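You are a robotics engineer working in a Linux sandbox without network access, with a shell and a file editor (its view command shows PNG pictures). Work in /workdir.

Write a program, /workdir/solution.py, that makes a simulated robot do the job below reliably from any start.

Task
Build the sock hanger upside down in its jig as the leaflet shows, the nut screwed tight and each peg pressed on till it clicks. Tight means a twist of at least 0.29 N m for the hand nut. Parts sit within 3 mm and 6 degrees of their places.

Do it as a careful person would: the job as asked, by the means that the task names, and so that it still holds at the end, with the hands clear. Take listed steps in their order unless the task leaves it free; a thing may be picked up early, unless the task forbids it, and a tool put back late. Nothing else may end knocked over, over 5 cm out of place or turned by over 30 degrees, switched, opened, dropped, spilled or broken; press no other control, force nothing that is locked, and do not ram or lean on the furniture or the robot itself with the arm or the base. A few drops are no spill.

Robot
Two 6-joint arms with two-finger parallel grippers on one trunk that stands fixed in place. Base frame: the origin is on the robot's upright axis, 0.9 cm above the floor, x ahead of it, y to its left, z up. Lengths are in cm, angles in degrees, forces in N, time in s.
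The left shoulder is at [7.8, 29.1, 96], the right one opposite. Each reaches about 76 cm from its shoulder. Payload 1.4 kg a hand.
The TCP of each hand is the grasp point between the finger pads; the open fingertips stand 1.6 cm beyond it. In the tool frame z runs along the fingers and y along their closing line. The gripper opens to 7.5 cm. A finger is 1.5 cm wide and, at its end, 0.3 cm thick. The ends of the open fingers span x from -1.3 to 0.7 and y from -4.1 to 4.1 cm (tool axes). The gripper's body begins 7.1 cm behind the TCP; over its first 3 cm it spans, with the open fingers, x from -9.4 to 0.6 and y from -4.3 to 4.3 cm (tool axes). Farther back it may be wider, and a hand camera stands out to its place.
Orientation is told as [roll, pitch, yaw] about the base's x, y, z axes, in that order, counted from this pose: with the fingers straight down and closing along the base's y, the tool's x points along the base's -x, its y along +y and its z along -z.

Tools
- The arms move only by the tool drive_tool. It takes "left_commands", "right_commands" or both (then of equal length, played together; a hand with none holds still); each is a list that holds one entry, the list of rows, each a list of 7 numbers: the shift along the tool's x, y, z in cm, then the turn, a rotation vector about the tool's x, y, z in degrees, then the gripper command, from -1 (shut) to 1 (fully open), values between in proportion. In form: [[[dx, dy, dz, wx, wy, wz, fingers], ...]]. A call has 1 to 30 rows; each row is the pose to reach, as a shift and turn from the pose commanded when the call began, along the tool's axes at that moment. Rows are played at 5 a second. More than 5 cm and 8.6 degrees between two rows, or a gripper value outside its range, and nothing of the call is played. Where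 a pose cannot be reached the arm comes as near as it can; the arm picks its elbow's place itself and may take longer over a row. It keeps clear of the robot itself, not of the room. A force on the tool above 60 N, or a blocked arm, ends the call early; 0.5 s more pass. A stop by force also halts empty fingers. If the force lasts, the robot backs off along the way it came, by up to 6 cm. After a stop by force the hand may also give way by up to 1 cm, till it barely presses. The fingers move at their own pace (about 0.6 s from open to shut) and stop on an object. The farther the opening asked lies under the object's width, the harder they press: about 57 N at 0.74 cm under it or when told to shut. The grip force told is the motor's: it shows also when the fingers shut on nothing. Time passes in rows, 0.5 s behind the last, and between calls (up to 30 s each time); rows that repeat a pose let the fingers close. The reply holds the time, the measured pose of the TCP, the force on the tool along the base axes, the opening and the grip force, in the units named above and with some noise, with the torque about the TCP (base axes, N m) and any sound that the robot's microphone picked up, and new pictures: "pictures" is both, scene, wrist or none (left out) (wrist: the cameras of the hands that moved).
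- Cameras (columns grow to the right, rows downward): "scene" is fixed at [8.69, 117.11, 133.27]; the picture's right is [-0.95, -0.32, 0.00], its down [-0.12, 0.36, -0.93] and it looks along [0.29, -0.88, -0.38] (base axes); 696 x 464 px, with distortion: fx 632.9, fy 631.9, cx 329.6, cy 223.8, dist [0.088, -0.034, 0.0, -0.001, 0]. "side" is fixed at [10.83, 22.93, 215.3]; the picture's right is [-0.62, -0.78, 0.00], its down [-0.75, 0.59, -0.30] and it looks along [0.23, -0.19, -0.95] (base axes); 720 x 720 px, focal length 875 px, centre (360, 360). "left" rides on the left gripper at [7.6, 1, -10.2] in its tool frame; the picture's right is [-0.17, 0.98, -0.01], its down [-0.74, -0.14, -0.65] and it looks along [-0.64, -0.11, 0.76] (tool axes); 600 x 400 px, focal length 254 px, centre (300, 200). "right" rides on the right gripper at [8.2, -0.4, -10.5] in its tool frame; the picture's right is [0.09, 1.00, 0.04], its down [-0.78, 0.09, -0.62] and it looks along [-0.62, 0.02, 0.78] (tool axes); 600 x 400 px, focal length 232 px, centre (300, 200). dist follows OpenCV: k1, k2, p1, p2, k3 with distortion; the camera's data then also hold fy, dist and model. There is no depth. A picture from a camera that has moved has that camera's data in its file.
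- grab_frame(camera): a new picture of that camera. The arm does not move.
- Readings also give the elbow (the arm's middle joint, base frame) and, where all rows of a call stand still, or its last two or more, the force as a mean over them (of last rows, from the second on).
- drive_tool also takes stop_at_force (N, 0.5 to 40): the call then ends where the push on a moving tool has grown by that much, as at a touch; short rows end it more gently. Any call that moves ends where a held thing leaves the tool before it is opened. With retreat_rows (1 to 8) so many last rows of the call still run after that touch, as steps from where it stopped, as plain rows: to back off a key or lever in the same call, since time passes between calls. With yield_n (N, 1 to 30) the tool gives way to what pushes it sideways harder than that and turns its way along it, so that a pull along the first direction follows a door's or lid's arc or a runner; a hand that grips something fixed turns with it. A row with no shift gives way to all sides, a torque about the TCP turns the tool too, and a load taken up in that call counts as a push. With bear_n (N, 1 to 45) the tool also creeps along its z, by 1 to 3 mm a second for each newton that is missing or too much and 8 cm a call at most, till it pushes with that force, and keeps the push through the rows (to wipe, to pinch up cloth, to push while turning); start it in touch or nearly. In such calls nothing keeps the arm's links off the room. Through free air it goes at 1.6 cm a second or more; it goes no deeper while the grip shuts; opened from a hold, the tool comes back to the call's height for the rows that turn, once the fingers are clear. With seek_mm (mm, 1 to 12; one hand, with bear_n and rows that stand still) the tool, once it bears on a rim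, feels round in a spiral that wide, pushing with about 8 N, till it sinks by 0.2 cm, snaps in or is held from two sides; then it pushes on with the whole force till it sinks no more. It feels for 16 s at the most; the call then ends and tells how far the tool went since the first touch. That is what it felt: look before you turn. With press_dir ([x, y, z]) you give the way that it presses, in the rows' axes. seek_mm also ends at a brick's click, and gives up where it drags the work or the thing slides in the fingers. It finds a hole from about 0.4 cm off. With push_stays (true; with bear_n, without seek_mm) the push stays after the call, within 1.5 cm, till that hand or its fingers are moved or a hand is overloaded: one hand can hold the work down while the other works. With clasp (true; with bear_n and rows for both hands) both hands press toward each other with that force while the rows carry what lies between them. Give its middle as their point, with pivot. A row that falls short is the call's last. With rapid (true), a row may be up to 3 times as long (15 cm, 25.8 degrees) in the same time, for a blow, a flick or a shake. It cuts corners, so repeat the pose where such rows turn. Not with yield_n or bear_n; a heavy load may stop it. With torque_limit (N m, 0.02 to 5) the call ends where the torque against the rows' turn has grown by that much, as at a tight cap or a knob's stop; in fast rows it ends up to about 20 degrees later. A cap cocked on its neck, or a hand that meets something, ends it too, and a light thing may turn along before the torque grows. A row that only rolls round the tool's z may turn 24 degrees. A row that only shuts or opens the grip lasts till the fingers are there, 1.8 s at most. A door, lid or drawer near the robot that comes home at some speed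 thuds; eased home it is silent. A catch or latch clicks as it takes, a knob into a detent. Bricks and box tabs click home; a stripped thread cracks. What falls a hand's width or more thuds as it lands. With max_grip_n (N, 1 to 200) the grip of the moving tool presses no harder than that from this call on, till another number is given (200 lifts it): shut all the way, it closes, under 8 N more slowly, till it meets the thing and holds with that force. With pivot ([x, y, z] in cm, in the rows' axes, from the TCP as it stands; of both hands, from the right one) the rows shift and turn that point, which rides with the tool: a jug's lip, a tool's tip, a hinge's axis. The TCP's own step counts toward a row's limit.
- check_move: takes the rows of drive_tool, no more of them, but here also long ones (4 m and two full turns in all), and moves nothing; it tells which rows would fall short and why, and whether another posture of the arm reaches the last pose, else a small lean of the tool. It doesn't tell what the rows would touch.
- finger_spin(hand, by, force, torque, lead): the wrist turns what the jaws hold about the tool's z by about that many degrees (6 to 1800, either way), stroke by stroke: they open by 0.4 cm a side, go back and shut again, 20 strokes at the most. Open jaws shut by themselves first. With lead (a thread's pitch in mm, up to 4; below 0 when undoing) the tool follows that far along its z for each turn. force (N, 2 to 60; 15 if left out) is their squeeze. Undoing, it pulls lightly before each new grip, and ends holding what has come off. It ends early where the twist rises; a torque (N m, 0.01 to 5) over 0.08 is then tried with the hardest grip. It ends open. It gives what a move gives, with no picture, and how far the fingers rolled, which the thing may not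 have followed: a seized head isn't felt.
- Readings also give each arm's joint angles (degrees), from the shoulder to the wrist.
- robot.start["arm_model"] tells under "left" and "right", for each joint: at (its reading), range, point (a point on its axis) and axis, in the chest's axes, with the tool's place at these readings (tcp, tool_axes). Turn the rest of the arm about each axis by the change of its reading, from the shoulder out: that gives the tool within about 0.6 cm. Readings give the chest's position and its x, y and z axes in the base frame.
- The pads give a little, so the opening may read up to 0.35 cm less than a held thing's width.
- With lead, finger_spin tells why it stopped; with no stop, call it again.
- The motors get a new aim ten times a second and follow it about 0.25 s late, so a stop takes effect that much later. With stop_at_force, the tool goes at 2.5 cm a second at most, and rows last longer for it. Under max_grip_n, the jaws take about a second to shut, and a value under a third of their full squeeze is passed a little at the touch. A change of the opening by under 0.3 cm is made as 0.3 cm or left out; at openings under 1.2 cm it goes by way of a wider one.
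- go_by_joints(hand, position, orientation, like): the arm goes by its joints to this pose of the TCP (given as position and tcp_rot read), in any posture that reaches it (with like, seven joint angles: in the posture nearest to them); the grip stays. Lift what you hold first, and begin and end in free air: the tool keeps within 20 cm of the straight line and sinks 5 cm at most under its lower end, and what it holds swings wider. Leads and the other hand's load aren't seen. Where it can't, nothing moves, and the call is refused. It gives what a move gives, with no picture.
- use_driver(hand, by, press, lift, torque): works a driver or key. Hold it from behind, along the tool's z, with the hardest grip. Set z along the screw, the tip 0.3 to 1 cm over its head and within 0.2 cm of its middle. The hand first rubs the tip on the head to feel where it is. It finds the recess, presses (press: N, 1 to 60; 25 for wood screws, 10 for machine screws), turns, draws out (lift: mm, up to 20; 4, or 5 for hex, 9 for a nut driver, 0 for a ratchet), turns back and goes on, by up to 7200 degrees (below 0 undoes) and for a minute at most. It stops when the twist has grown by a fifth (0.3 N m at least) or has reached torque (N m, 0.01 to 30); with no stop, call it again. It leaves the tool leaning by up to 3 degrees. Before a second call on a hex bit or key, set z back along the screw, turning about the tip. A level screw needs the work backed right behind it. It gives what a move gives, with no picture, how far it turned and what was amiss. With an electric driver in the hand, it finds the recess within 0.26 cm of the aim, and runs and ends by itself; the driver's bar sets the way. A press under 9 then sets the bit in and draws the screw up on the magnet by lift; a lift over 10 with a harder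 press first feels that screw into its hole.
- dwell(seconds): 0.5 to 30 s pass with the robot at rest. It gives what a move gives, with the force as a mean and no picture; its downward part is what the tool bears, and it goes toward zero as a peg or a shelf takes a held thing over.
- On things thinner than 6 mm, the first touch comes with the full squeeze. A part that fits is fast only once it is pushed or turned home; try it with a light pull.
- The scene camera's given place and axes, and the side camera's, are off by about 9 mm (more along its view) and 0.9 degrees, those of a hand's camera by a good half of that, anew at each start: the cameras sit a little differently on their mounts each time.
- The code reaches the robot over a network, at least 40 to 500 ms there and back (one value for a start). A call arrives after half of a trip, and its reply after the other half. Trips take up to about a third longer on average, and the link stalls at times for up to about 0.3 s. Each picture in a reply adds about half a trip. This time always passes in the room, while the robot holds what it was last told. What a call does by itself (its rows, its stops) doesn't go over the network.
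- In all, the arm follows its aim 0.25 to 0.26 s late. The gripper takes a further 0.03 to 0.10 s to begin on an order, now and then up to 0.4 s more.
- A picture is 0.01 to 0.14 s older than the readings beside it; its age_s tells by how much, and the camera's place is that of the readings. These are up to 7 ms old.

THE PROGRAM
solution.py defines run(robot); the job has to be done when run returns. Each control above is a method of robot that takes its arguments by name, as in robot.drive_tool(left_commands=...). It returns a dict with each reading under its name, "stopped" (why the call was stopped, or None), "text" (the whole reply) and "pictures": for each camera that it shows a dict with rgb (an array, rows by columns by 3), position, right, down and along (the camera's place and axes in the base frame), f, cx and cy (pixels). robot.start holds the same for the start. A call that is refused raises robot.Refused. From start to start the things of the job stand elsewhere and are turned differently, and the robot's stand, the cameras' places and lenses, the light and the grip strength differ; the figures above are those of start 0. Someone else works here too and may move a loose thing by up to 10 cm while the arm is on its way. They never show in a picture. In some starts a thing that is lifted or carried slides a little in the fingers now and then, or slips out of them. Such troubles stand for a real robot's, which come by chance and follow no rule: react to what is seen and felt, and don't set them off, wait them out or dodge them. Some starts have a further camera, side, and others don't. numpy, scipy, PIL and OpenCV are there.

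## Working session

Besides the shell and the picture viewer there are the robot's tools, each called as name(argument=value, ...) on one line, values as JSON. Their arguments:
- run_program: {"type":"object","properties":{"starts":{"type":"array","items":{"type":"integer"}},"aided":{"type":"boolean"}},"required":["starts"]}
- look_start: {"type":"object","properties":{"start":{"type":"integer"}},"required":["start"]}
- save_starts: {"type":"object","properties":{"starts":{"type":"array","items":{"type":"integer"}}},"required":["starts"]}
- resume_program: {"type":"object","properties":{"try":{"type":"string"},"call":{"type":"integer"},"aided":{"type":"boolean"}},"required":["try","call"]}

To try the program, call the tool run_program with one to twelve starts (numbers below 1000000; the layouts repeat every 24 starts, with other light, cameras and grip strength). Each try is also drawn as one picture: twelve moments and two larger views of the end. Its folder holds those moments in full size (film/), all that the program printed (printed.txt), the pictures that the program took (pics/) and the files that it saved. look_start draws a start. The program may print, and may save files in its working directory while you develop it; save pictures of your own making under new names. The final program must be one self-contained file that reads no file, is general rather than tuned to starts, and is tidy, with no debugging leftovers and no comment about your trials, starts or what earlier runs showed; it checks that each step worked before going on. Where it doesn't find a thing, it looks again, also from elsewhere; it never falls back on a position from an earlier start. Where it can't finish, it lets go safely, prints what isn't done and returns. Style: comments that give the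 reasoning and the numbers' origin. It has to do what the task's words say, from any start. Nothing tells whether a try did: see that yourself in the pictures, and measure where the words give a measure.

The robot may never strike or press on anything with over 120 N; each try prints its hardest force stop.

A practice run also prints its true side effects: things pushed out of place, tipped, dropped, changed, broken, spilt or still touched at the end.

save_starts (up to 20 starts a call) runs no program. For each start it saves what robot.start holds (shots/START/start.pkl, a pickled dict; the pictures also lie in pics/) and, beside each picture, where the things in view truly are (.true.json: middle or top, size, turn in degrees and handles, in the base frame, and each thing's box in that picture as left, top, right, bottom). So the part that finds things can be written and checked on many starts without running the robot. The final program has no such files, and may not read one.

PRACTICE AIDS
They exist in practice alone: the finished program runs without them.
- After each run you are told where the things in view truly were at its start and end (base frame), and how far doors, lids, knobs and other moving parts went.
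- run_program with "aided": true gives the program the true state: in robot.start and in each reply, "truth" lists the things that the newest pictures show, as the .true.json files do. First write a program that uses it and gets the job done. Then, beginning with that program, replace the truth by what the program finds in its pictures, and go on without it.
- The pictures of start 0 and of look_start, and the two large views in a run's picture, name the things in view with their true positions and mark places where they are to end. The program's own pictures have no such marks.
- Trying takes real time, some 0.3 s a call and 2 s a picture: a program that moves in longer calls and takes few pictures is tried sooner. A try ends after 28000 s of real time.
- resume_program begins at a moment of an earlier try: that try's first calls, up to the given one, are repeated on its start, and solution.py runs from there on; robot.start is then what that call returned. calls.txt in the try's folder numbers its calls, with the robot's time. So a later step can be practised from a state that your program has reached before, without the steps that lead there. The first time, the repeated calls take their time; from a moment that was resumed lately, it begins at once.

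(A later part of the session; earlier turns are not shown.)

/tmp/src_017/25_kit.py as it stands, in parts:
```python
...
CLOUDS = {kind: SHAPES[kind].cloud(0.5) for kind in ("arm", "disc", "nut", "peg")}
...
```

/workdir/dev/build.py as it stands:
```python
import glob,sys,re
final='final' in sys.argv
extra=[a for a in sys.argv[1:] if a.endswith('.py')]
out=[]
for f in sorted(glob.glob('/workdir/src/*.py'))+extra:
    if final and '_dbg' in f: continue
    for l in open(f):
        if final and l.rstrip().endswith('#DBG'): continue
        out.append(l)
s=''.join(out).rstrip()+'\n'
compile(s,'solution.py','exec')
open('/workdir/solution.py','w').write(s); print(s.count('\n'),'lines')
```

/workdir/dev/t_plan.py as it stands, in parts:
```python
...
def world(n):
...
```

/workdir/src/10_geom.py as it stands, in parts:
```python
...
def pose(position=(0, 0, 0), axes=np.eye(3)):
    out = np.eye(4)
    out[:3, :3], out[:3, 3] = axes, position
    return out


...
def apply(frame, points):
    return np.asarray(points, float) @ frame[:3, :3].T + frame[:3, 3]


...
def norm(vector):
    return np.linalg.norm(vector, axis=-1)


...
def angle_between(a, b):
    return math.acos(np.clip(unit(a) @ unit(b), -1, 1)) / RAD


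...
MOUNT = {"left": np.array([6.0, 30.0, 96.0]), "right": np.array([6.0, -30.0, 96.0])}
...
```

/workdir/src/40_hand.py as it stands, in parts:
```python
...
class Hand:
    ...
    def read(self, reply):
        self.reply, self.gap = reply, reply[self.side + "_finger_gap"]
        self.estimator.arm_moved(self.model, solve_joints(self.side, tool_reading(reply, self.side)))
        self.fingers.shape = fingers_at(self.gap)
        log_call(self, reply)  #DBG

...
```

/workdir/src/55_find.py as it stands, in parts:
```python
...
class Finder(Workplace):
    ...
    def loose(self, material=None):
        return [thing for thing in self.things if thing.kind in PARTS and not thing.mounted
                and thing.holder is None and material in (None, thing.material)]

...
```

View /workdir/pics/m.png

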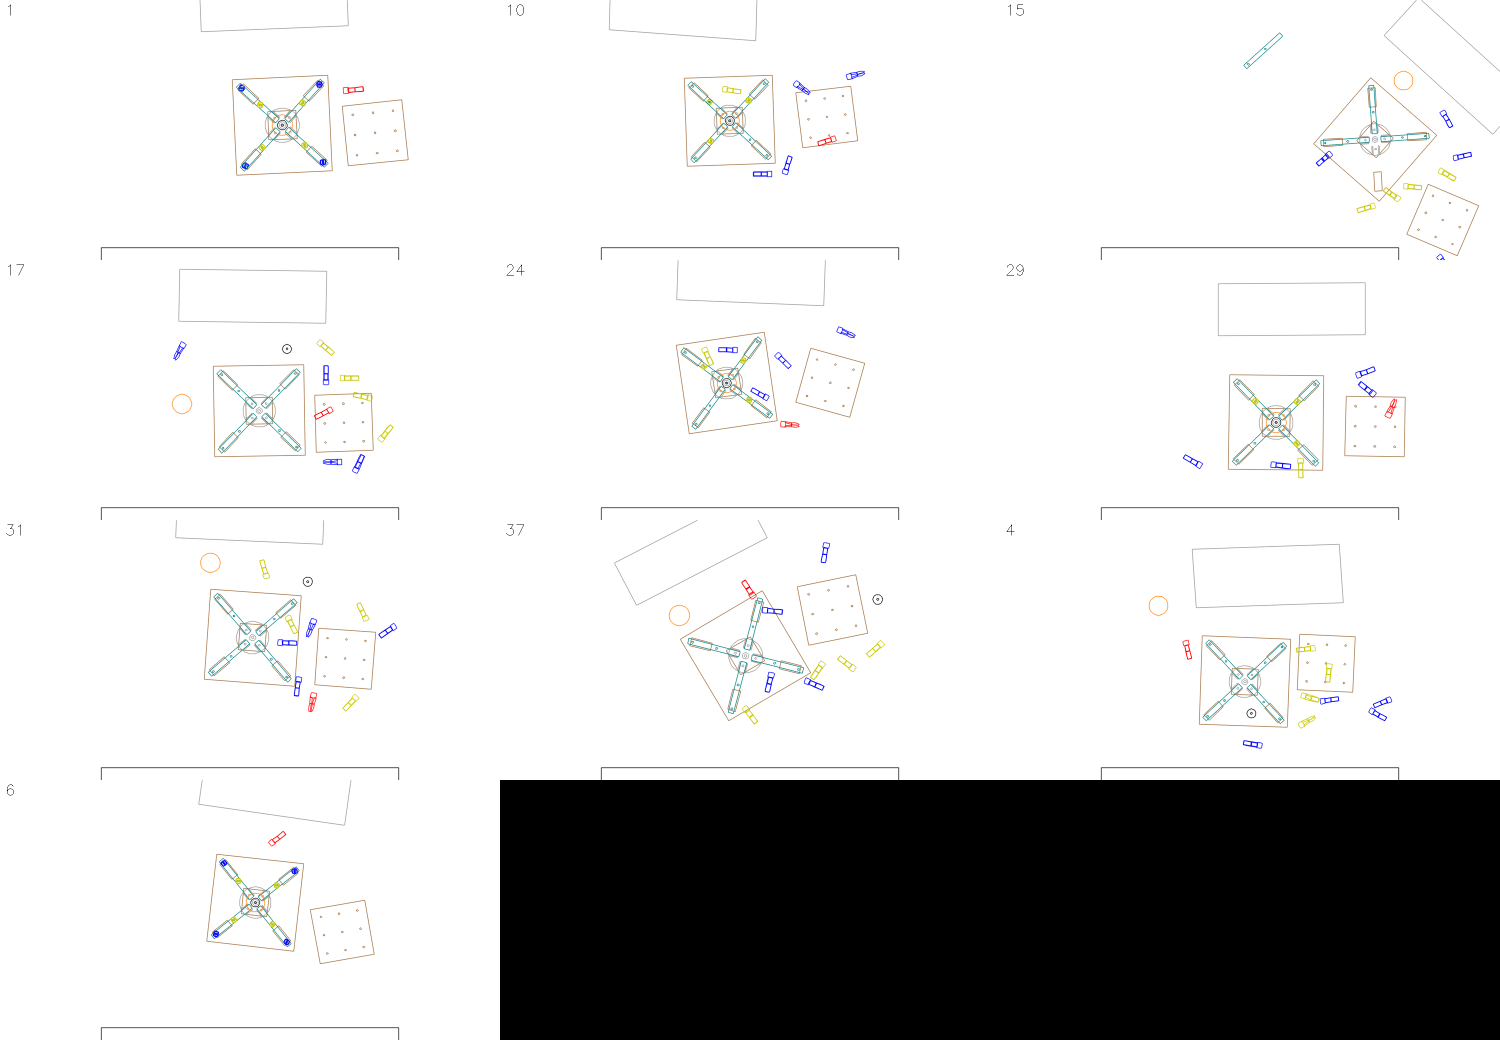

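```bash
cd /workdir && cat > /tmp/a.py <<'E'
exec(open('/workdir/dev/t_plan.py').read())
for n in (17,37,4,1):
    W=world(n); p=W.loose('orange' if n!=1 else 'red')[0]
    print(n,round(W.scale,3),'low',(apply(p.pose,CLOUDS[p.kind]*W.scale)[:,2].min()-W.table).round(2),'tilt',round(angle_between(p.pose[:3,2],Z),1),[round(apply(p.pose,CLOUDS[p.kind]*W.scale)[:,2].min()-W.table,2) for p in W.loose()], angle_between(W.jig.pose[:3,2],Z))
for s in range(20):
    T={tuple(np.round(t['centre'][:2])):t for k in (s,s+24) for t in AT[k]}.values()
    o={}
    for t in T:
        r=min(norm(np.array(t['centre'][:2])-MOUNT[k][:2]) for k in MOUNT)
        if r>60 and t['name']!='pin board': o[t['name'].split()[1],round(r/2)]='%s %.0f'%(t['name'].split()[1],r)
    print(s,list(o.values()))
E
python /tmp/a.py
```

```text
17 0.996 low -0.15 tilt 0.1 [-0.05, -0.1, -0.04, -0.03, -0.15, 0.88, -0.11, -0.05, -0.08, -0.18, 0.72, 0.75, -0.17, -0.03, -0.07] 0.013128997181024272
37 1.049 low -0.21 tilt 0.5 [0.0, -0.04, -0.12, 0.89, -0.09, -0.11, -0.18, -0.31, -0.02, -0.21, -0.29, 0.7, 0.27, 0.0, 0.25] 0.00415579073603124
4 0.974 low -0.16 tilt 0.0 [-0.03, -0.01, -0.1, -0.02, 0.9, -0.24, -0.06, -0.09, -0.09, 0.86, 0.69, 0.01, 0.01, -0.16, 0.75] 0.00825018911745968
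1 1.054 low -0.14 tilt 94.4 [-0.04, -0.04, 0.02, -0.02, 0.85, 0.85, -0.08, -0.0, 0.01, -0.0, -0.14, 0.02, -0.03, 0.75, -0.18] 0.011332139072459859
0 []
1 ['arm 63']
2 []
3 ['disc 61', 'peg 60', 'nut 60']
4 []
5 []
6 ['disc 66', 'peg 61', 'peg 67']
7 ['disc 70', 'peg 71', 'nut 63']
8 ['arm 72', 'peg 63']
9 ['peg 64', 'peg 60']
10 []
11 ['peg 62']
12 ['disc 61', 'peg 62', 'peg 63']
13 ['peg 71', 'peg 67']
14 []
15 ['arm 70']
16 ['peg 61']
17 ['peg 62']
18 ['arm 67', 'peg 61', 'nut 61', 'peg 64']
19 ['disc 68', 'nut 64']
```

```bash
cd /workdir && wc -l src/* && cat src/10_geom.py src/20_shape.py src/25_kit.py
```

```text
   144 src/10_geom.py
   105 src/20_shape.py
    60 src/25_kit.py
   269 src/30_vision.py
   180 src/35_estimator.py
   269 src/40_hand.py
   137 src/50_cell.py
   359 src/55_find.py
   202 src/60_plan.py
   220 src/65_handling.py
    95 src/68_fasten.py
   178 src/70_job.py
   100 src/90_dbg.py
  2318 total
import collections
import contextlib
import functools
import itertools
import math

import cv2
import numpy as np
from scipy import ndimage
from scipy.spatial.transform import Rotation

cv2.setNumThreads(1)

# ---------------------------------------------------------------------------
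# Geometry. Lengths are in cm and angles in degrees; poses are 4 x 4 matrices.
# ---------------------------------------------------------------------------

X, Y, Z = np.eye(3)
RAD = math.pi / 180
DOWN = np.diag([-1.0, 1.0, -1.0])  # the tool's axes with the fingers straight down


def turn(vector):
    """The rotation matrix of a rotation vector."""
    return cv2.Rodrigues(np.asarray(vector, float) * RAD)[0]


def turn_of(matrix):
    """The rotation vector of a rotation matrix."""
    return Rotation.from_matrix(matrix).as_rotvec(degrees=True)


def pose(position=(0, 0, 0), axes=np.eye(3)):
    out = np.eye(4)
    out[:3, :3], out[:3, 3] = axes, position
    return out


def inverse(frame):
    return pose(-frame[:3, :3].T @ frame[:3, 3], frame[:3, :3].T)


def apply(frame, points):
    return np.asarray(points, float) @ frame[:3, :3].T + frame[:3, 3]


def nudged(frame, shift, spin=(0, 0, 0)):
    """A pose shifted, and turned about its own origin, along the outer axes."""
    return pose(frame[:3, 3] + shift, turn(spin) @ frame[:3, :3])


def norm(vector):
    return np.linalg.norm(vector, axis=-1)


def unit(vector):
    return vector / (norm(vector)[..., None] + 1e-12)


def skew(v):
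    return np.array([[0, -v[2], v[1]], [v[2], 0, -v[0]], [-v[1], v[0], 0]])


def heading(vector):
    return math.atan2(vector[1], vector[0]) / RAD


def angle_between(a, b):
    return math.acos(np.clip(unit(a) @ unit(b), -1, 1)) / RAD


def swing(a, b):
    """The smallest rotation vector that lays direction a on direction b."""
    return unit(np.cross(a, b)) * angle_between(a, b)


def ramp(value, zero, one):
    return np.clip((value - zero) / (one - zero), 0, 1)


# ---------------------------------------------------------------------------
# The arms' kinematics. The link lengths are those of robot.start["arm_model"].
# Joints are counted alike for both arms: all zero with the upper arm upright
# and the forearm and the fingers pointing ahead.
# ---------------------------------------------------------------------------

MOUNT = {"left": np.array([6.0, 30.0, 96.0]), "right": np.array([6.0, -30.0, 96.0])}
SHOULDER, UPPER_ARM, FOREARM, WRIST = 2.0, 26.4, np.array([24.5, 0.0, 6.0]), 7.4
MAX_SPAN = 51.2  # from the shoulder to the wrist's first joint
WRIST_TO_TCP = np.array([4.4, 0.0, 16.63])
TOOL_AT_ZERO = np.array([[0, 0, 1.0], [0, 1, 0], [-1, 0, 0]])
JOINT_MIN = np.array([-140.0, -88, -64, -88, -88, -118])  # the elbow's is 12 degrees short of straight
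JOINT_MAX = np.array([140.0, 118, 85, 88, 88, 118])


def chain(side, joints):
    """The TCP's pose, and a point on and the direction of each joint's axis."""
    yaw = turn(Z * joints[0])
    shoulder = MOUNT[side] + yaw[:, 0] * SHOULDER
    link = yaw @ turn(Y * joints[1])
    elbow = shoulder + link[:, 2] * UPPER_ARM
    link = link @ turn(Y * joints[2])
    cuff = elbow + link @ FOREARM
    pitch = link @ turn(Y * joints[3])
    wrist = cuff + pitch[:, 0] * WRIST
    link = pitch @ turn(Z * joints[4])
    tool = link @ turn(X * joints[5]) @ TOOL_AT_ZERO
    points = np.array([MOUNT[side], shoulder, elbow, cuff, wrist, wrist])
    axes = np.array([Z, yaw[:, 1], yaw[:, 1], yaw[:, 1], pitch[:, 2], link[:, 0]])
    return pose(wrist + tool @ WRIST_TO_TCP, tool), points, axes


def jacobian(side, joints, point):
    """Shift of a point that rides with the tool, and the tool's turn, per degree of each joint."""
    _, points, axes = chain(side, joints)
    return np.vstack([np.cross(axes, point - points).T * RAD, axes.T])


def solve_joints(side, tools):
    """Closed-form inverse kinematics, elbow up, for one pose or many. Out of reach, it falls short."""
    axes = tools[..., :3, :3]
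    x, y, z = np.moveaxis(tools[..., :3, 3] - axes @ WRIST_TO_TCP - MOUNT[side], -1, 0)
    yaw = np.arctan2(y, x)
    first, second, third = np.moveaxis(axes @ TOOL_AT_ZERO.T, (-2, -1), (0, 1))
    ahead, aside = np.cos(yaw) * first + np.sin(yaw) * second, np.cos(yaw) * second - np.sin(yaw) * first
    pitch = np.arctan2(-third[0], ahead[0])
    out, up = np.hypot(x, y) - SHOULDER - WRIST * np.cos(pitch), z + WRIST * np.sin(pitch)
    upper, fore, span = UPPER_ARM, norm(FOREARM), np.minimum(np.hypot(out, up), MAX_SPAN)
    shoulder = np.arctan2(out, up) - np.arccos(np.clip((upper**2 + span**2 - fore**2) / (2 * upper * span), -1, 1))
    elbow = np.arcsin(np.clip((upper**2 + fore**2 - span**2) / (2 * upper * fore), -1, 1)) + math.asin(FOREARM[2] / fore)
    return np.stack([yaw, shoulder, elbow, pitch - shoulder - elbow,
                     np.arcsin(np.clip(aside[0], -1, 1)), np.arctan2(-aside[2], aside[1])], -1) / RAD


def joint_room(joints):
    """How far the nearest joint is from its end; a nearly straight elbow, which steers badly, counts less."""
    return np.minimum((joints - JOINT_MIN - (0, 0, 8, 0, 0, 0)) * (1, 1, 0.5, 1, 1, 1), JOINT_MAX - joints).min(-1)


def tool_axes(yaw, tilt):
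    """Fingers closing level, leaning out by tilt (camera side down) toward the heading yaw."""
    return turn(Z * yaw) @ turn(-Y * tilt) @ DOWN


# ---------------------------------------------------------------------------
# Shapes: every thing is a union of convex solids. The same solids give the
# edges to fit in pictures, what hides what, and the room the hands must keep.
# ---------------------------------------------------------------------------

def circle(radius, z, x=0.0, y=0.0, sides=24):
    angles = np.arange(sides) * 2 * math.pi / sides
    return np.stack([x + radius * np.cos(angles), y + radius * np.sin(angles), np.full(sides, z)], 1)


def lathe(profile, x=0.0, y=0.0, sides=24):
    """A solid of revolution, as a stack of rings, from (radius, height) pairs."""
    return np.array([circle(radius, z, x, y, sides) for radius, z in profile])


def frustum(*levels):
    """A stack of rectangles, each given as (x0, x1, y0, y1, z)."""
    return np.array([[(x0, y0, z), (x1, y0, z), (x1, y1, z), (x0, y1, z)] for x0, x1, y0, y1, z in levels], float)


def box(x0, x1, y0, y1, z0, z1):
    return frustum((x0, x1, y0, y1, z0), (x0, x1, y0, y1, z1))


def slab(outline, half_width):
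    """An outline in the x-z plane, drawn out along y."""
    return np.array([[(x, y, z) for x, z in outline] for y in (-half_width, half_width)], float)


def four_times(solid, first=0):
    return [solid @ turn(Z * (first + 90 * k)).T for k in range(4)]


class Shape:
    """Convex solids, with points sampled along their edges and along the rims of holes."""

    def __init__(self, solids, step, rims=()):
        self.corners = [solid.reshape(-1, 3) for solid in solids]
        self.centres = np.array([corners.mean(0) for corners in self.corners])
        self.radii = np.array([norm(c - m).max() for c, m in zip(self.corners, self.centres)])
        every = np.vstack(self.corners)
        self.middle = (every.min(0) + every.max(0)) / 2
        self.radius = norm(every - self.middle).max()
        self.planes = []
        edges = []  # start, end and the normals of the two faces
        for rings, centre in zip(solids, self.centres):
            onward = np.roll(rings, -1, 1)
            sides = unit(np.cross(onward[1:] - rings[:-1], rings[1:] - onward[:-1]))
            sides *= np.sign(((rings[:-1] - centre) * sides).sum(-1))[..., None]
            caps = unit(np.cross(rings[[0, -1]], onward[[0, -1]]).sum(1))
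            caps *= np.sign(((rings[[0, -1], 0] - centre) * caps).sum(-1))[:, None]
            normals = np.vstack([sides.reshape(-1, 3), caps])
            self.planes.append((normals, (rings.reshape(-1, 3) @ normals.T).max(0)))
            tiers = np.concatenate([caps[0] + 0 * sides[:1], sides, caps[1] + 0 * sides[:1]])
            edges.append(np.stack([rings, onward, tiers[:-1], tiers[1:]], 2).reshape(-1, 4, 3))
            edges.append(np.stack([rings[:-1], rings[1:], sides, np.roll(sides, 1, 1)], 2).reshape(-1, 4, 3))
        for rim in rims:
            edges.append(np.stack([rim, np.roll(rim, -1, 0), Z + 0 * rim, Z + 0 * rim], 1))
        edges = np.vstack(edges)
        lengths = norm(edges[:, 1] - edges[:, 0])
        counts = np.ceil(lengths / step + 0.01).astype(int)
        along = np.concatenate([(np.arange(n) + 0.5) / n for n in counts])[:, None]
        start, end, self.face_a, self.face_b = np.repeat(edges, counts, 0).transpose(1, 0, 2)
        self.points = start + along * (end - start)
        self.tangents = unit(end - start)
        self.lengths = np.repeat(lengths / counts, counts)
        bend = (self.face_a * self.face_b).sum(1)
        self.is_rim = bend > 0.99999
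        self.is_sharp = bend < 0.6  # flatter folds show only as an outline
        for normals, limits in self.planes:  # and seams between solids don't show at all
            for probes in (self.points + k * (self.face_a - self.face_b) for k in (0.02, -0.02)):
                self.is_sharp &= (probes @ normals.T - limits).max(1) > 0

    def hides(self, eye, points):
        """Which points lie behind the shape as seen from eye (all in the shape's frame)."""
        hidden = np.zeros(len(points), bool)
        reach = norm(points - eye)
        rays = (points - eye) / reach[:, None]
        offsets = self.centres - eye
        near = (offsets**2).sum(1) - (rays @ offsets.T)**2 < self.radii**2
        for k in np.flatnonzero(near.any(0)):
            normals, limits = self.planes[k]
            chosen = np.flatnonzero(near[:, k] & ~hidden)
            rate = rays[chosen] @ normals.T + 1e-12
            at = (limits - normals @ eye - 0.004) / rate
            enter = np.where(rate < 0, at, 0).max(1, initial=0)
            leave = np.where(rate > 0, at, np.inf).min(1, initial=np.inf)
            hidden[chosen] = (enter < leave) & (enter < reach[chosen])
        return hidden

    def distances(self, points, within):
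        """How far points are from the shape, never overrated; within at the most."""
        out = np.full(len(points), float(within))
        near = norm(points[:, None] - self.centres) - self.radii < within
        for k in np.flatnonzero(near.any(0)):
            normals, limits = self.planes[k]
            out[near[:, k]] = np.minimum(out[near[:, k]], (points[near[:, k]] @ normals.T - limits).max(1))
        return out

    def cloud(self, step):
        """The corners and edges, thinned to about one point a step."""
        points = np.vstack(self.corners + [self.points])
        return points[np.unique(np.round(points / step), axis=0, return_index=True)[1]]


# ---------------------------------------------------------------------------
# The kit. Its dimensions were measured in close pictures from many sides, at
# the size at which a hanger arm is 14.4 cm long; the estimator finds the size
# of the kit at hand. Each part has its origin in the middle of its foot and z
# upward, as it will sit in the hanger.
# ---------------------------------------------------------------------------

PLATE = 0.8  # thickness of the jig's base and of the pin board
DECK = 7.6  # height of the jig's posts and of the hub's plate, on which the arms lie
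PIN_RADIUS, PIN_HEIGHT, SCREW_HEIGHT = 2.86, 1.05, 3.1  # on the hub
ARM_HALF_WIDTH, ARM_HEIGHT, ARM_HOLE, ARM_STUDS = 0.75, 1.07, -6.065, {"yellow": -0.765, "blue": 5.98}
DISC_RADIUS, DISC_HEIGHT = 2.76, 0.8
NUT_RADIUS, NUT_HEIGHT = 1.31, 1.54
PEG_RADIUS, PEG_LENGTH = 0.805, 5.33
STUD_RADIUS, STUD_HEIGHT = 0.27, 0.91
LEAFLET_LEAN = 29
TABLE_GUESS = 74.0  # a usual table; it only starts the search, and the cameras find the true height


def stud(foot, x=0.0, y=0.0, height=STUD_HEIGHT, radius=STUD_RADIUS):
    return lathe([(radius, foot), (radius, foot + height)], x, y, 12)


PEG_JAW = ([(0.46, 1.27), (0.74, 1.27), (0.57, 3.08), (0.21, 3.08)],
           [(0, 3.08), (0.57, 3.08), (0.635, 4.2), (0.32, PEG_LENGTH), (0, 4.98)])
SHAPES = {
    "jig": Shape([solid @ turn(Z * 45).T for solid in (box(-12.97, 12.97, -12.97, 12.97, 0, PLATE),
                                                       box(-3.81, 3.81, -3.81, 3.81, PLATE, 7.05))]
                 + four_times(box(9.7, 15.39, -1.1, 1.1, PLATE, DECK)), 0.6),
    "hub": Shape([lathe([(4.63, -0.39), (4.63, 0)], sides=64), lathe([(0.86, 0), (0.86, ARM_HEIGHT)]),
                  stud(ARM_HEIGHT, height=SCREW_HEIGHT - ARM_HEIGHT, radius=0.36)]
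                 + four_times(stud(0, PIN_RADIUS, height=PIN_HEIGHT))
                 + four_times(box(1.95, 4.42, 0.845, 1.1, 0, 0.62)) + four_times(box(1.95, 4.42, -1.1, -0.845, 0, 0.62)),
                 0.27),
    "board": Shape([box(-8.15, 8.15, -8.15, 8.15, 0, PLATE)]
                   + [stud(PLATE, x, y, 0.7, 0.245) for x in (-5.48, 0, 5.48) for y in (-5.48, 0, 5.48)], 0.47),
    "leaflet": Shape([box(0, 0.3, -21, 21, 0, 30) @ turn(Y * LEAFLET_LEAN).T], 1.0),
    "arm": Shape([box(-7.2, 7.2, -ARM_HALF_WIDTH, ARM_HALF_WIDTH, 0, ARM_HEIGHT)]
                 + [stud(ARM_HEIGHT, x) for x in ARM_STUDS.values()], 0.27, [circle(0.34, ARM_HEIGHT, ARM_HOLE, sides=12)]),
    "disc": Shape([lathe([(DISC_RADIUS, 0), (DISC_RADIUS, DISC_HEIGHT)], sides=48)], 0.27,
                  [circle(0.41, DISC_HEIGHT, sides=12)]),
    "nut": Shape([lathe([(NUT_RADIUS, 0), (NUT_RADIUS, 1.3), (1.17, NUT_HEIGHT)]), stud(NUT_HEIGHT)], 0.19),
    "peg": Shape([lathe([(PEG_RADIUS, 0), (PEG_RADIUS, 1.27)])]
                 + [slab([(side * x, z) for x, z in outline], 0.578) for side in (1, -1) for outline in PEG_JAW], 0.17),
}
CLOUDS = {kind: SHAPES[kind].cloud(0.5) for kind in ("arm", "disc", "nut", "peg")}

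# The robot's own shapes, measured the same way. A finger's origin lies on its pad, level with the TCP.
FINGER_TIP, FINGER_WAIST = (-0.7, 0.54, 0, 0.283, 1.58), (-2.93, 0.535, 0.066, 0.75, -1.06)
FINGER_ROOT, FINGER_END = (-5.9, 0.595, 0.329, 2.337, -4.975), (-5.9, 0.595, 0.37, 2.52, -6.2)
PALM = Shape([box(-9.4, 0.7, -7, 7, -9, -5.7)], 5)  # as far as it hides things from its camera
SHELF = Shape([box(-9, 15, -42.5, 42.5, 79, 87.5), lathe([(5, 87), (5, 150)])], 5)  # the arms stand on it


@functools.lru_cache(64)
def fingers_at(gap):
    solids = frustum(FINGER_TIP, FINGER_WAIST), frustum(FINGER_WAIST, FINGER_ROOT, FINGER_END)
    return Shape([(solid + Y * gap / 2) * (1, side, 1) for side in (1, -1) for solid in solids], 0.27)
```

```bash
cd /workdir && cat src/60_plan.py
```

```text
# ---------------------------------------------------------------------------
# Planning. The arms reach far only with the fingers leaning outward, and a
# lying peg has to end upright, so one grip often can't take a part to its
# seat. Then the part is laid on a free spot and gripped anew, by either hand.
# ---------------------------------------------------------------------------

PAD = np.array([(x, 0, z) for z in np.arange(-0.5, 1.6, 0.1) for x in np.arange(0.5, -0.7 + 0.845 * (z - 1.58), -0.1)])
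SPARE = 1.3  # the fingers open this much wider than a part
# A lying peg's level frame (x toward its jaws, z up) in its own, where x is the side that is up.
LYING = pose(axes=np.array([Z, -Y, X]).T)


class Grasp:
    """A tool pose in a part's frame, with the pads' patch between two heights centred on x."""

    def __init__(self, x, low, high, yaw, tilt, width, cost, final=True, frame=np.eye(4)):
        axes = tool_axes(yaw, tilt)
        pad = PAD @ axes.T
        lift = low - pad[:, 2].min() + 0.08
        middle = pad[pad[:, 2] + lift < high].mean(0)
        self.tool = frame @ pose((x - middle[0], -middle[1], lift), axes)
        self.width, self.final = width, final
        self.cost = cost + 0.4 * ((tilt - 10) / 40)**2
        self.label = (x, low, yaw, tilt)  #DBG


def grasps_for(kind):
    tilts = (-32, -24, -12, 0, 12, 24, 34, 44)
    if kind == "arm":
        body = [Grasp(x, 0.22, ARM_HEIGHT, yaw, tilt, 2 * ARM_HALF_WIDTH, cost + 0.3 * (yaw != 0), abs(x) < 3)
                for x, cost in ((-2.4, 0), (0.6, 0.7), (-4.2, 1.5), (3.6, 1.5)) for yaw in (0, 180) for tilt in tilts]
        return body + [Grasp(ARM_STUDS["yellow"], ARM_HEIGHT + 0.15, ARM_HEIGHT + STUD_HEIGHT, yaw, tilt, 2 * STUD_RADIUS, 6, False)
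                       for yaw in (-120, -90, -60, 60, 90, 120) for tilt in (20, 32, 44)]
    if kind == "peg":
        across = [Grasp(x, low, 0.6, yaw, tilt, 2 * PEG_RADIUS, cost, low < -0.3 and x > 2.5, LYING)
                  for x, low, cost in ((2.85, -0.47, 0), (3.7, -0.42, 1.0), (0.8, -0.55, 2.0), (2.6, 0.15, 6.0))
                  for yaw in (0, 180) for tilt in tilts + (-38, 48)]
        return across + [Grasp(PEG_LENGTH / 2, -0.32, 0.4, yaw, tilt, PEG_LENGTH, 3, False, LYING)
                         for yaw in (90, -90) for tilt in (0, 20, 34, 44)]
    width, high = (2 * DISC_RADIUS, DISC_HEIGHT) if kind == "disc" else (2 * NUT_RADIUS, 1.3)
    return [Grasp(0, 0.2 if kind == "disc" else 0.3, high, 0, tilt, width, 0) for tilt in tilts]


GRASPS = {kind: grasps_for(kind) for kind in PARTS}


def all_round(frame, step=15):
    return [frame @ pose(axes=turn(Z * yaw)) for yaw in range(0, 360, step)]


def bearings(part):
    """The frames that a loose part's grasps may refer to: any for a round part; a peg's roll is left out."""
    if part.kind == "peg":
        along = part.pose[:3, 2]
        level = unit(np.cross(along, Z))
        return [pose(part.position, np.array([np.cross(level, along), level, along]).T)]
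    return [part.pose] if part.kind == "arm" else all_round(part.pose)


class Leg:
    """One carry: a hand grips a part and takes it to a seat, or to a spot on the table if seat is None."""

    def __init__(self, cost, hand, part, bearing, grasp, end, seat):
        self.cost, self.hand, self.part, self.bearing = cost, hand, part, bearing
        self.grasp, self.end, self.seat = grasp, end, seat


class Planner:
    REGRIP = 4.0  # the cost of laying a part down on the way

    def __init__(self, place):
        self.place = place
        self.mistrust = collections.Counter()  # added costs of the hands' grasps that have failed lately

    def spots(self, part):
        """Poses on the bare table, inside the ground that the kit was found on, with their costs."""
        place, scale = self.place, self.place.scale
        free = np.zeros((240, 240), np.uint8)  # a map in centimetres with the robot in its middle
        cv2.fillConvexPoly(free, cv2.convexHull(np.int32(place.ground + 120.5)), 1)
        free = cv2.dilate(free, np.ones((3, 3), np.uint8))
        for thing in place.things:
            if thing is not part:
                for corners in thing.shape.corners:
                    cv2.fillConvexPoly(free, cv2.convexHull(np.int32(apply(thing.pose, corners * scale)[:, :2] + 120.5)), 0)
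        free = cv2.distanceTransform(free, cv2.DIST_L2, 5)
        rest = {"peg": turn(Y * 3) @ LYING[:3, :3].T}.get(part.kind, np.eye(3))
        cloud = CLOUDS[part.kind] * scale
        grid = np.array(list(itertools.product(range(20, 70, 4), range(-68, 69, 4))))
        frames, costs = [], []
        for yaw in range(0, 360, 30):
            axes = turn(Z * yaw) @ rest
            points = cloud @ axes.T
            origins = grid - points[:, :2].mean(0)
            cells = np.int32(origins[:, None] + points[:, :2] + 120.5)
            for origin, room in zip(origins, free[cells[..., 1], cells[..., 0]].min(1)):
                if room > 1.9:
                    frames.append(pose((*origin, place.table - points[:, 2].min()), axes))
                    costs.append(4 / min(room, 7))
        return frames, costs

    def cost_of(self, hand, tool, width, obstacles, rises):
        """The cost of coming down on a pose from above and shutting the fingers there."""
        worst = 0.0
        for rise, gap in [(0, width + SPARE), (0, width)] + [(rise, width + SPARE) for rise in rises]:
            links = hand.model.links_for(nudged(tool, Z * rise))
            if joint_room(hand.model.joints_for(links)) < 2:
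                return math.inf
            worst = max(worst, self.place.cost_at(hand, links, min(gap, hand.OPEN), obstacles))
            if worst == math.inf:
                break
        return worst

    def spot_for(self, hand):
        """A pose of the tool that lays the held part on the table, however it sits in the fingers."""
        part = hand.held
        frames, costs = self.spots(part)
        grip = inverse(part.frame)
        if part.kind == "peg":  # any side of it may be up
            grip = pose(axes=turn(-Z * heading(-grip[:3, 2]))) @ grip
        tools = np.reshape(frames, (-1, 4, 4)) @ grip
        room = joint_room(hand.model.links_for(tools))
        order = np.argsort(costs + 6 / np.clip(room, 0.01, 25) + norm(tools[:, :3, 3] - part.position) / 40)[:40]
        totals = [self.cost_of(hand, tools[k], hand.gap, self.place.obstacles(hand), (3.5,)) + rank / 20 for rank, k in enumerate(order)]
        return tools[order[np.argmin(totals)]]

    def plan(self, part, seats, relays, ghosts=(), direct=True):
        """The first leg of the cheapest way to one of the seats, or None.

        Costs start as reach alone; the costly check for room is made only for what lies on the best way so far.
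        """
        place = self.place
        starts = bearings(part)
        goals = [(seat, frame) for seat in seats
                 for frame in ([seat.pose(place.scale)] if part.kind == "arm" else all_round(seat.pose(place.scale)))]
        spots, spot_costs = self.spots(part) if relays else ([], [])
        frames = np.array(starts + [frame for _, frame in goals] + spots)
        is_start, is_goal = np.arange(len(starts)), len(starts) + np.arange(len(goals))
        is_spot = np.arange(is_goal[-1] + 1, len(frames))
        grasps = GRASPS[part.kind]
        grips = list(itertools.product(place.hands, grasps))
        tools = frames[:, None] @ np.array([grasp.tool for grasp in grasps])
        links = np.concatenate([hand.model.links_for(tools) for hand in place.hands], 1)
        room = joint_room(links)
        costs = np.where(room < 2, np.inf, 6 / np.clip(room, 2, 25) + 1.5 * ramp(np.abs(links[..., 4]), 45, 80))
        costs += [(grasp.cost + self.mistrust[hand, grasp]) / 2 for hand, grasp in grips]
        costs[is_goal] += [0 if grasp.final else np.inf for _, grasp in grips]
        costs[is_spot] += np.reshape(spot_costs, (-1, 1))
        unchecked = np.ones(costs.shape, bool)
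        for count in range(600):
            # The longer the search, the more it favours what it has checked already.
            way = self.cheapest(costs + unchecked * (0.5 + 0.04 * count), is_start, is_goal, is_spot, direct)
            if way is None:
                return None
            fresh = [step for step in way if unchecked[step]]
            if not fresh:
                (start, grip), (end, _) = way[:2]
                hand, grasp = grips[grip]
                total = sum(costs[step] for step in way) + self.REGRIP * (len(way) / 2 - 1)
                seat = goals[end - len(starts)][0] if len(way) == 2 else None
                self.way = [(grips[g][0].side[0], grips[g][1].label, frames[f][:2, 3].round(), round(float(costs[f, g]), 1)) for f, g in way]  #DBG
                return Leg(total, hand, part, start, grasp, frames[end] @ grasp.tool, seat)
            for frame, grip in fresh:
                hand, grasp = grips[grip]
                obstacles = place.obstacles(hand, part) + ([] if frame in is_goal else list(ghosts))
                costs[frame, grip] += self.cost_of(hand, frames[frame] @ grasp.tool, grasp.width * place.scale, obstacles, (1.5, 3.5))
                unchecked[frame, grip] = False
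        return None

    def cheapest(self, costs, starts, goals, spots, direct):
        """The cheapest chain of (frame, grip) pairs from a start to a goal, with up to three regrips."""
        grips = np.arange(costs.shape[1])
        first, last = starts[costs[starts].argmin(0)], goals[costs[goals].argmin(0)]
        to_go, stages, best, way = costs[last, grips], [], math.inf, None
        for regrips in range(4 if len(spots) else 1):
            if regrips:
                onward = costs[spots] + to_go
                via = costs[spots] + onward.min(1)[:, None] + self.REGRIP
                to_go = via.min(0)
                stages.insert(0, (via.argmin(0), onward.argmin(1)))
            totals = costs[first, grips] + to_go
            if totals.min() < best and (regrips or direct):
                best, grip = totals.min(), totals.argmin()
                way = [(first[grip], grip)]
                for spot_of, grip_of in stages:
                    spot = spot_of[grip]
                    way += [(spots[spot], grip), (spots[spot], grip_of[spot])]
                    grip = grip_of[spot]
                way.append((last[grip], grip))
        return way


class Seat:
    """A part's place on the thing that carries it."""

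    def __init__(self, base, frame):
        self.base, self.frame, self.part = base, frame, None
        self.fast = self.tried = False  # whether the part is home for good, and whether that has been tried

    def pose(self, scale):
        return self.base.pose @ pose(self.frame[:3, 3] * scale, self.frame[:3, :3])
```

```bash
cd /workdir && cat src/70_job.py; cat dev/plans.sh dev/t_plan.py
```

```text
# ---------------------------------------------------------------------------
# The job, in the leaflet's order: the arms on the hub's pins, the disc, the
# nut, yellow pegs on the inner studs, blue ones on the outer, red on the nut
# ---------------------------------------------------------------------------

class Job(Fastener):
    def __init__(self, robot):
        super().__init__(robot)
        self.planner, self.seats, self.troubles = Planner(self), {}, (Setback, robot.Refused)

    def seats_for(self, material, built):
        """The leaflet's places for the parts of a colour, on what has been built so far."""
        if material == "teal":
            places = [(self.hub, pose(axes=turn(Z * 90 * k)) @ pose(X * (PIN_RADIUS - ARM_HOLE))) for k in range(4)]
        elif material == "orange":
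            places = [(self.hub, pose(Z * ARM_HEIGHT))]
        elif material == "dark":
            places = [(built["orange"][0].part, pose(Z * DISC_HEIGHT))]
        elif material == "red":
            places = [(built["dark"][0].part, pose(Z * NUT_HEIGHT))]
        else:
            places = [(arm.part, pose((ARM_STUDS[material], 0, ARM_HEIGHT))) for arm in built["teal"]]
        return [Seat(*place) for place in places]

    def confirm(self, hand, seat):
        """Check that a part shows on its seat, from other sides too if need be. If not, it is loose again, or lost."""
        part, picture = seat.part, hand.picture()
        for attempt in range(4):
            if attempt:
                hand, picture = self.inspect(apply(part.pose, part.shape.middle * self.scale))
            for thing in (self.jig, seat.base):
                self.track(hand, picture, thing)
            there, free = (self.fit(hand, picture, part, doubt(slack, 8 * slack)) for slack in (0, 0.4))
            shift = norm(apply(free.pose - there.pose, self.hole(part)))
            askew = free.support > 0.7 and free.merit > there.merit + 0.12 and shift > 0.4
            dbg("  CONFIRM", "%.2f/%.2f %.2f/%.2f shift %.2f" % (there.support, free.support, there.merit, free.merit, shift), truth_of(part, self.scale))  #DBG
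            if askew and attempt:
                break
            if not askew and self.track(hand, picture, part) or part.kind == "peg" and seat.fast:
                return
        seat.part, seat.fast, part.mounted = None, False, False
        if askew:
            part.frame = free.pose
            self.estimator.put(part, doubt(0.2, 3), seat.base)
        else:
            self.lose(part)
        raise Setback(f"the {part.kind} did not stay on its seat")

    def mount(self, leg):
        hand, part, seat = leg.hand, leg.part, leg.seat
        self.thread(leg)
        if part.kind == "peg":
            seat.fast = self.click(hand, part)
            if not seat.fast:
                hand.relax()
                if norm(self.sight(leg)[:2]) > 0.5:
                    raise Setback("the peg has slipped off its stud")
        elif part.kind != "nut":
            self.lower(leg)
            seat.fast = True
        self.let_go(hand, seat)
        self.confirm(hand, seat)

    def carry(self, leg):
        self.planner.mistrust[leg.hand, leg.grasp] += 2  # it stays only if the leg fails
        self.pick(leg)
        if leg.seat:
            self.mount(leg)
            self.planner.mistrust.clear()
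        else:
            self.lay_down(leg.hand, leg.end)
            self.planner.mistrust[leg.hand, leg.grasp] -= 2

    def clear_jig(self):
        """Lay aside a part that the finished hanger would keep the fingers from; tells whether none is left."""
        built, ghosts = {}, []
        for material, (kind, _) in KIT.items():
            seats = built[material] = self.seats_for(material, built)
            for seat in seats:
                seat.part = Thing(kind, SHAPES[kind], material, seat.pose(self.scale))
                seat.part.mounted = True
                ghosts.append(seat.part)
            for part in self.loose(material):
                if kind != "arm" and norm(part.position - self.jig.position) < 22:
                    later = self.planner.plan(part, seats, True, ghosts)
                    now = (not later or later.cost > 8) and self.planner.plan(part, seats, True, direct=False)
                    dbg("CLEAR?", material, part.position, later and round(later.cost, 1), now and round(now.cost, 1))  #DBG
                    if now and (not later or later.cost > now.cost + 1):
                        self.carry(now)
                        return False
        return True

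    def next_leg(self, material, seats):
        self.gather(material, len(seats))
        # Far seats first: the hand has to reach over the near ones.
        for seat in sorted(seats, key=lambda seat: -norm(seat.pose(self.scale)[:2, 3])):
            for relays, limit in ((False, 9), (True, math.inf)):
                legs = [self.planner.plan(part, [seat], relays) for part in self.loose(material)]
                legs = [leg for leg in legs if leg and leg.cost < limit]
                if legs:
                    return min(legs, key=lambda leg: leg.cost)
        raise Setback(f"no {material} {KIT[material][0]} is in sight and in reach")

    def fill(self, material):
        """Take the next step with the parts of a colour; tells whether they are all fast on their seats."""
        seats = self.seats.setdefault(material, self.seats_for(material, self.seats))
        for seat in seats:
            if seat.part and not seat.fast:
                if seat.tried:
                    self.confirm(self.inspect(seat.part.position)[0], seat)
                seat.tried = True
                seat.fast = self.tighten(seat) if seat.part.kind == "nut" else self.press_home(seat)
                break
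        else:
            if not all(seat.part for seat in seats):
                self.carry(self.next_leg(material, [seat for seat in seats if seat.part is None]))
        checkpoint(self, material + str(sum(bool(seat.part) + bool(seat.fast) for seat in seats) / 2))  #DBG
        return all(seat.fast for seat in seats)

    def recover(self):
        """Lift the hands out of trouble, and lay down what they still hold."""
        for hand in self.hands:
            if not hand.parked:
                hand.relax()
                if not hand.held and hand.opening < hand.gap + 0.1:
                    hand.grip(hand.gap + SPARE)
                hand.move(nudged(hand.model.pose, Z * np.clip(self.table + 20 - hand.model.pose[2, 3], 0, 3.5)))
            if hand.held and hand.gap < 0.2:
                self.lose(hand.held)
                hand.held = None
            elif hand.held:
                self.lay_down(hand, self.planner.spot_for(hand))

    def persist(self, step, *arguments):
        """Repeat a step till it tells that it is done; after a setback, get clear first."""
        setback = None
        for _ in range(40):
            try:
                if setback:
                    self.recover()
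                setback = None
                if step(*arguments):
                    return
            except self.troubles as trouble:
                setback = trouble
                dbg("SETBACK", setback); DBG["setbacks"] += 1; assert DBG["setbacks"] < DBG["most"]  #DBG
        raise setback or Setback("it makes no headway")

    def build(self):
        for step in (self.survey, self.take_stock, self.clear_jig):
            self.persist(step)
        for material in KIT:
            self.persist(self.fill, material)

    def withdraw(self):
        """Put down what is still held, and park both hands clear of the work."""
        self.recover()
        for hand in self.hands:
            if not hand.parked:
                self.travel(hand, hand.park)
        return True

    def undone(self):
        counts = {material: count - sum(seat.fast for seat in self.seats.get(material, ())) for material, (_, count) in KIT.items()}
        return ", ".join(f"{count} {material} {KIT[material][0]}(s)" for material, count in counts.items() if count)


def run(robot):
    job = Job(robot)
    try:
        job.build()
        print("The sock hanger is built: the nut is tight and every peg is home.")
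    except job.troubles as trouble:
        print(f"Stopped, as {trouble}. Not fixed in place: {job.undone()}.")
    with contextlib.suppress(*job.troubles):
        job.persist(job.withdraw)
    flush_pic()  #DBG
#!/bin/bash
cd /workdir; python dev/build.py >/dev/null; (timeout 560 python dev/t_plan.py 1 10 15 17 24 26 > /tmp/p1.txt 2>&1 & timeout 560 python dev/t_plan.py 29 31 37 4 6 9 > /tmp/p2.txt 2>&1; wait); cat /tmp/p1.txt /tmp/p2.txt
import sys; ARGS=sys.argv[1:]; sys.argv=sys.argv[:1]
exec(open('/workdir/dev/t_find.py').read())
DBG['on']=False
def world(n):
    f=f'/tmp/w{n}.pkl'
    global Finder
    if os.path.exists(f): return restore(None,f)[0]
    FakeRobot.Refused=KeyError
    F=Finder; Finder=Job
    W,views=load(n); Finder=F
    W.find_fixtures(views)
    for h,p in views: W.recall(h,p); W.scan(h,p)
    W.mark_ground()
    T=[t for t in AT[n] if t['name'] in ('hanger arm','swivel peg','hand nut','clamp disc')]
    for p in W.loose():
        if min(norm(np.array(t['centre'])-apply(p.pose,Z*MIDS[p.kind]*W.scale)) for t in T)>2: W.estimator.forget(p)
    for t in T:
        if min(norm(np.array(t['centre'])-apply(p.pose,Z*MIDS[p.kind]*W.scale)) for p in W.loose())>2:
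            kind=[k for k,v in NAMES.items() if v==t['name']][0]
            m=[m for m,(k,c) in KIT.items() if k==kind and len(W.loose(m))<c]
            if m:
                fr,sl=W.resting(kind,np.array(t['centre']),t['yaw']); p=Thing(kind,SHAPES[kind],m[0],fr); p.trust=2; W.estimator.put(p,sl)
    W.mark_ground()
    for h in W.hands: del h.grip
    DBG['on']=True; os.chdir('/tmp'); checkpoint(W,f[:-4]); DBG['on']=False
    return W
def why(W,p,frames,final):
    C=collections.Counter(); best=math.inf
    for h in W.hands:
        for g in GRASPS[p.kind]:
            if final and not g.final: continue
            for fr in frames:
                t=fr@g.tool
                if min(joint_room(h.model.links_for(nudged(t,Z*r))) for r in (0,3.5))<2: continue
                obs=W.obstacles(h,p)
                bad=['table'] if W.planner.cost_of(h,t,g.width*W.scale,[],(1.5,3.5))==math.inf else sorted({o.kind for o in obs if W.planner.cost_of(h,t,g.width*W.scale,[o],(1.5,3.5))==math.inf})
                C['+'.join(bad) or 'ok']+=1
    return dict(C)
def plan_view(W,n):
    im=np.full((520,1000,3),255,np.uint8); C=dict(teal=(128,128,0),orange=(0,128,255),dark=(0,0,0),yellow=(0,200,200),blue=(255,0,0),red=(0,0,255),wood=(60,110,160),white=(150,150,150))
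    P=lambda q:np.int32(np.stack([500-q[...,1]*7,600-q[...,0]*7],-1))
    for t in W.things+[W.shelf]:
        for c in t.shape.corners: cv2.polylines(im,[cv2.convexHull(P(apply(t.pose,c*(W.scale if t.scales else 1))))],True,C[t.material],1,cv2.LINE_AA)
    cv2.putText(im,str(n),(10,30),0,1,(0,0,0)); cv2.imwrite(f'/tmp/plan{n}.png',im)
def goto(W,h,links,gap):
    o=W.other(h)
    if links is not h.park and not o.parked: goto(W,o,o.park,3)
    W.route(h,links,gap); W.estimator.arm_moved(h.model,h.model.joints_for(links))
for n in map(int,ARGS):
    W=world(n); out=[]; t0=time.process_time()
    W.gather=lambda *a:None
    def carry(leg):
        h,p=leg.hand,leg.part
        out.append('%s%s:%s%d/%.0f'%(p.material[0],'' if leg.seat else '~',h.side[0].upper(),leg.grasp.label[3],leg.cost))
        tool=bearings(p)[leg.bearing]@leg.grasp.tool
        try:
            goto(W,h,h.model.links_for(nudged(tool,Z*3.5)),3)
        except Setback: out.append('NOWAY1')
        p.frame=inverse(tool)@p.pose; p.holder=h.model; h.held=p
        try:
            goto(W,h,h.model.links_for(nudged(leg.end,Z*3.3)),1.5)
        except Setback: out.append('NOWAY2')
        p.frame=leg.end@p.frame; p.holder=h.held=None
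        if leg.seat: leg.seat.part=p; leg.seat.fast=True; p.mounted=True
    W.carry=carry
    try:
        for _ in range(8):
            if W.clear_jig(): break
        out.append('|')
        for m in KIT:
            seats=W.seats[m]=W.seats_for(m,W.seats)
            del seats[len(W.loose(m)):]
            for _ in range(14):
                if W.fill(m): break
            if m=='dark':
                h,g,y=max(W.grips_on(seats[0],0.4,1.3,2.62),key=lambda g:len(g[2])-8*g[1].cost); out.append('[%s%d %d]'%(h.side[0],g.label[3],len(y)*7))
    except Setback as e: 
        p=W.loose(m)[0]; s=[s for s in seats if not s.part][0]; lf=[t for t in W.things if t.kind=='leaflet'][0]
        out.append('\n   FAIL %s at %s (leaflet frame %s) pick %s goal %s'%(m,p.position.round(),apply(inverse(lf.pose),p.position).round(),why(W,p,bearings(p),False),why(W,p,[s.pose(W.scale)] if p.kind=='arm' else all_round(s.pose(W.scale)),True)))
        plan_view(W,n)
    print(n,W.hub.position[:2].round(),'%.0fs'%(time.process_time()-t0),' '.join(out),flush=True)
```

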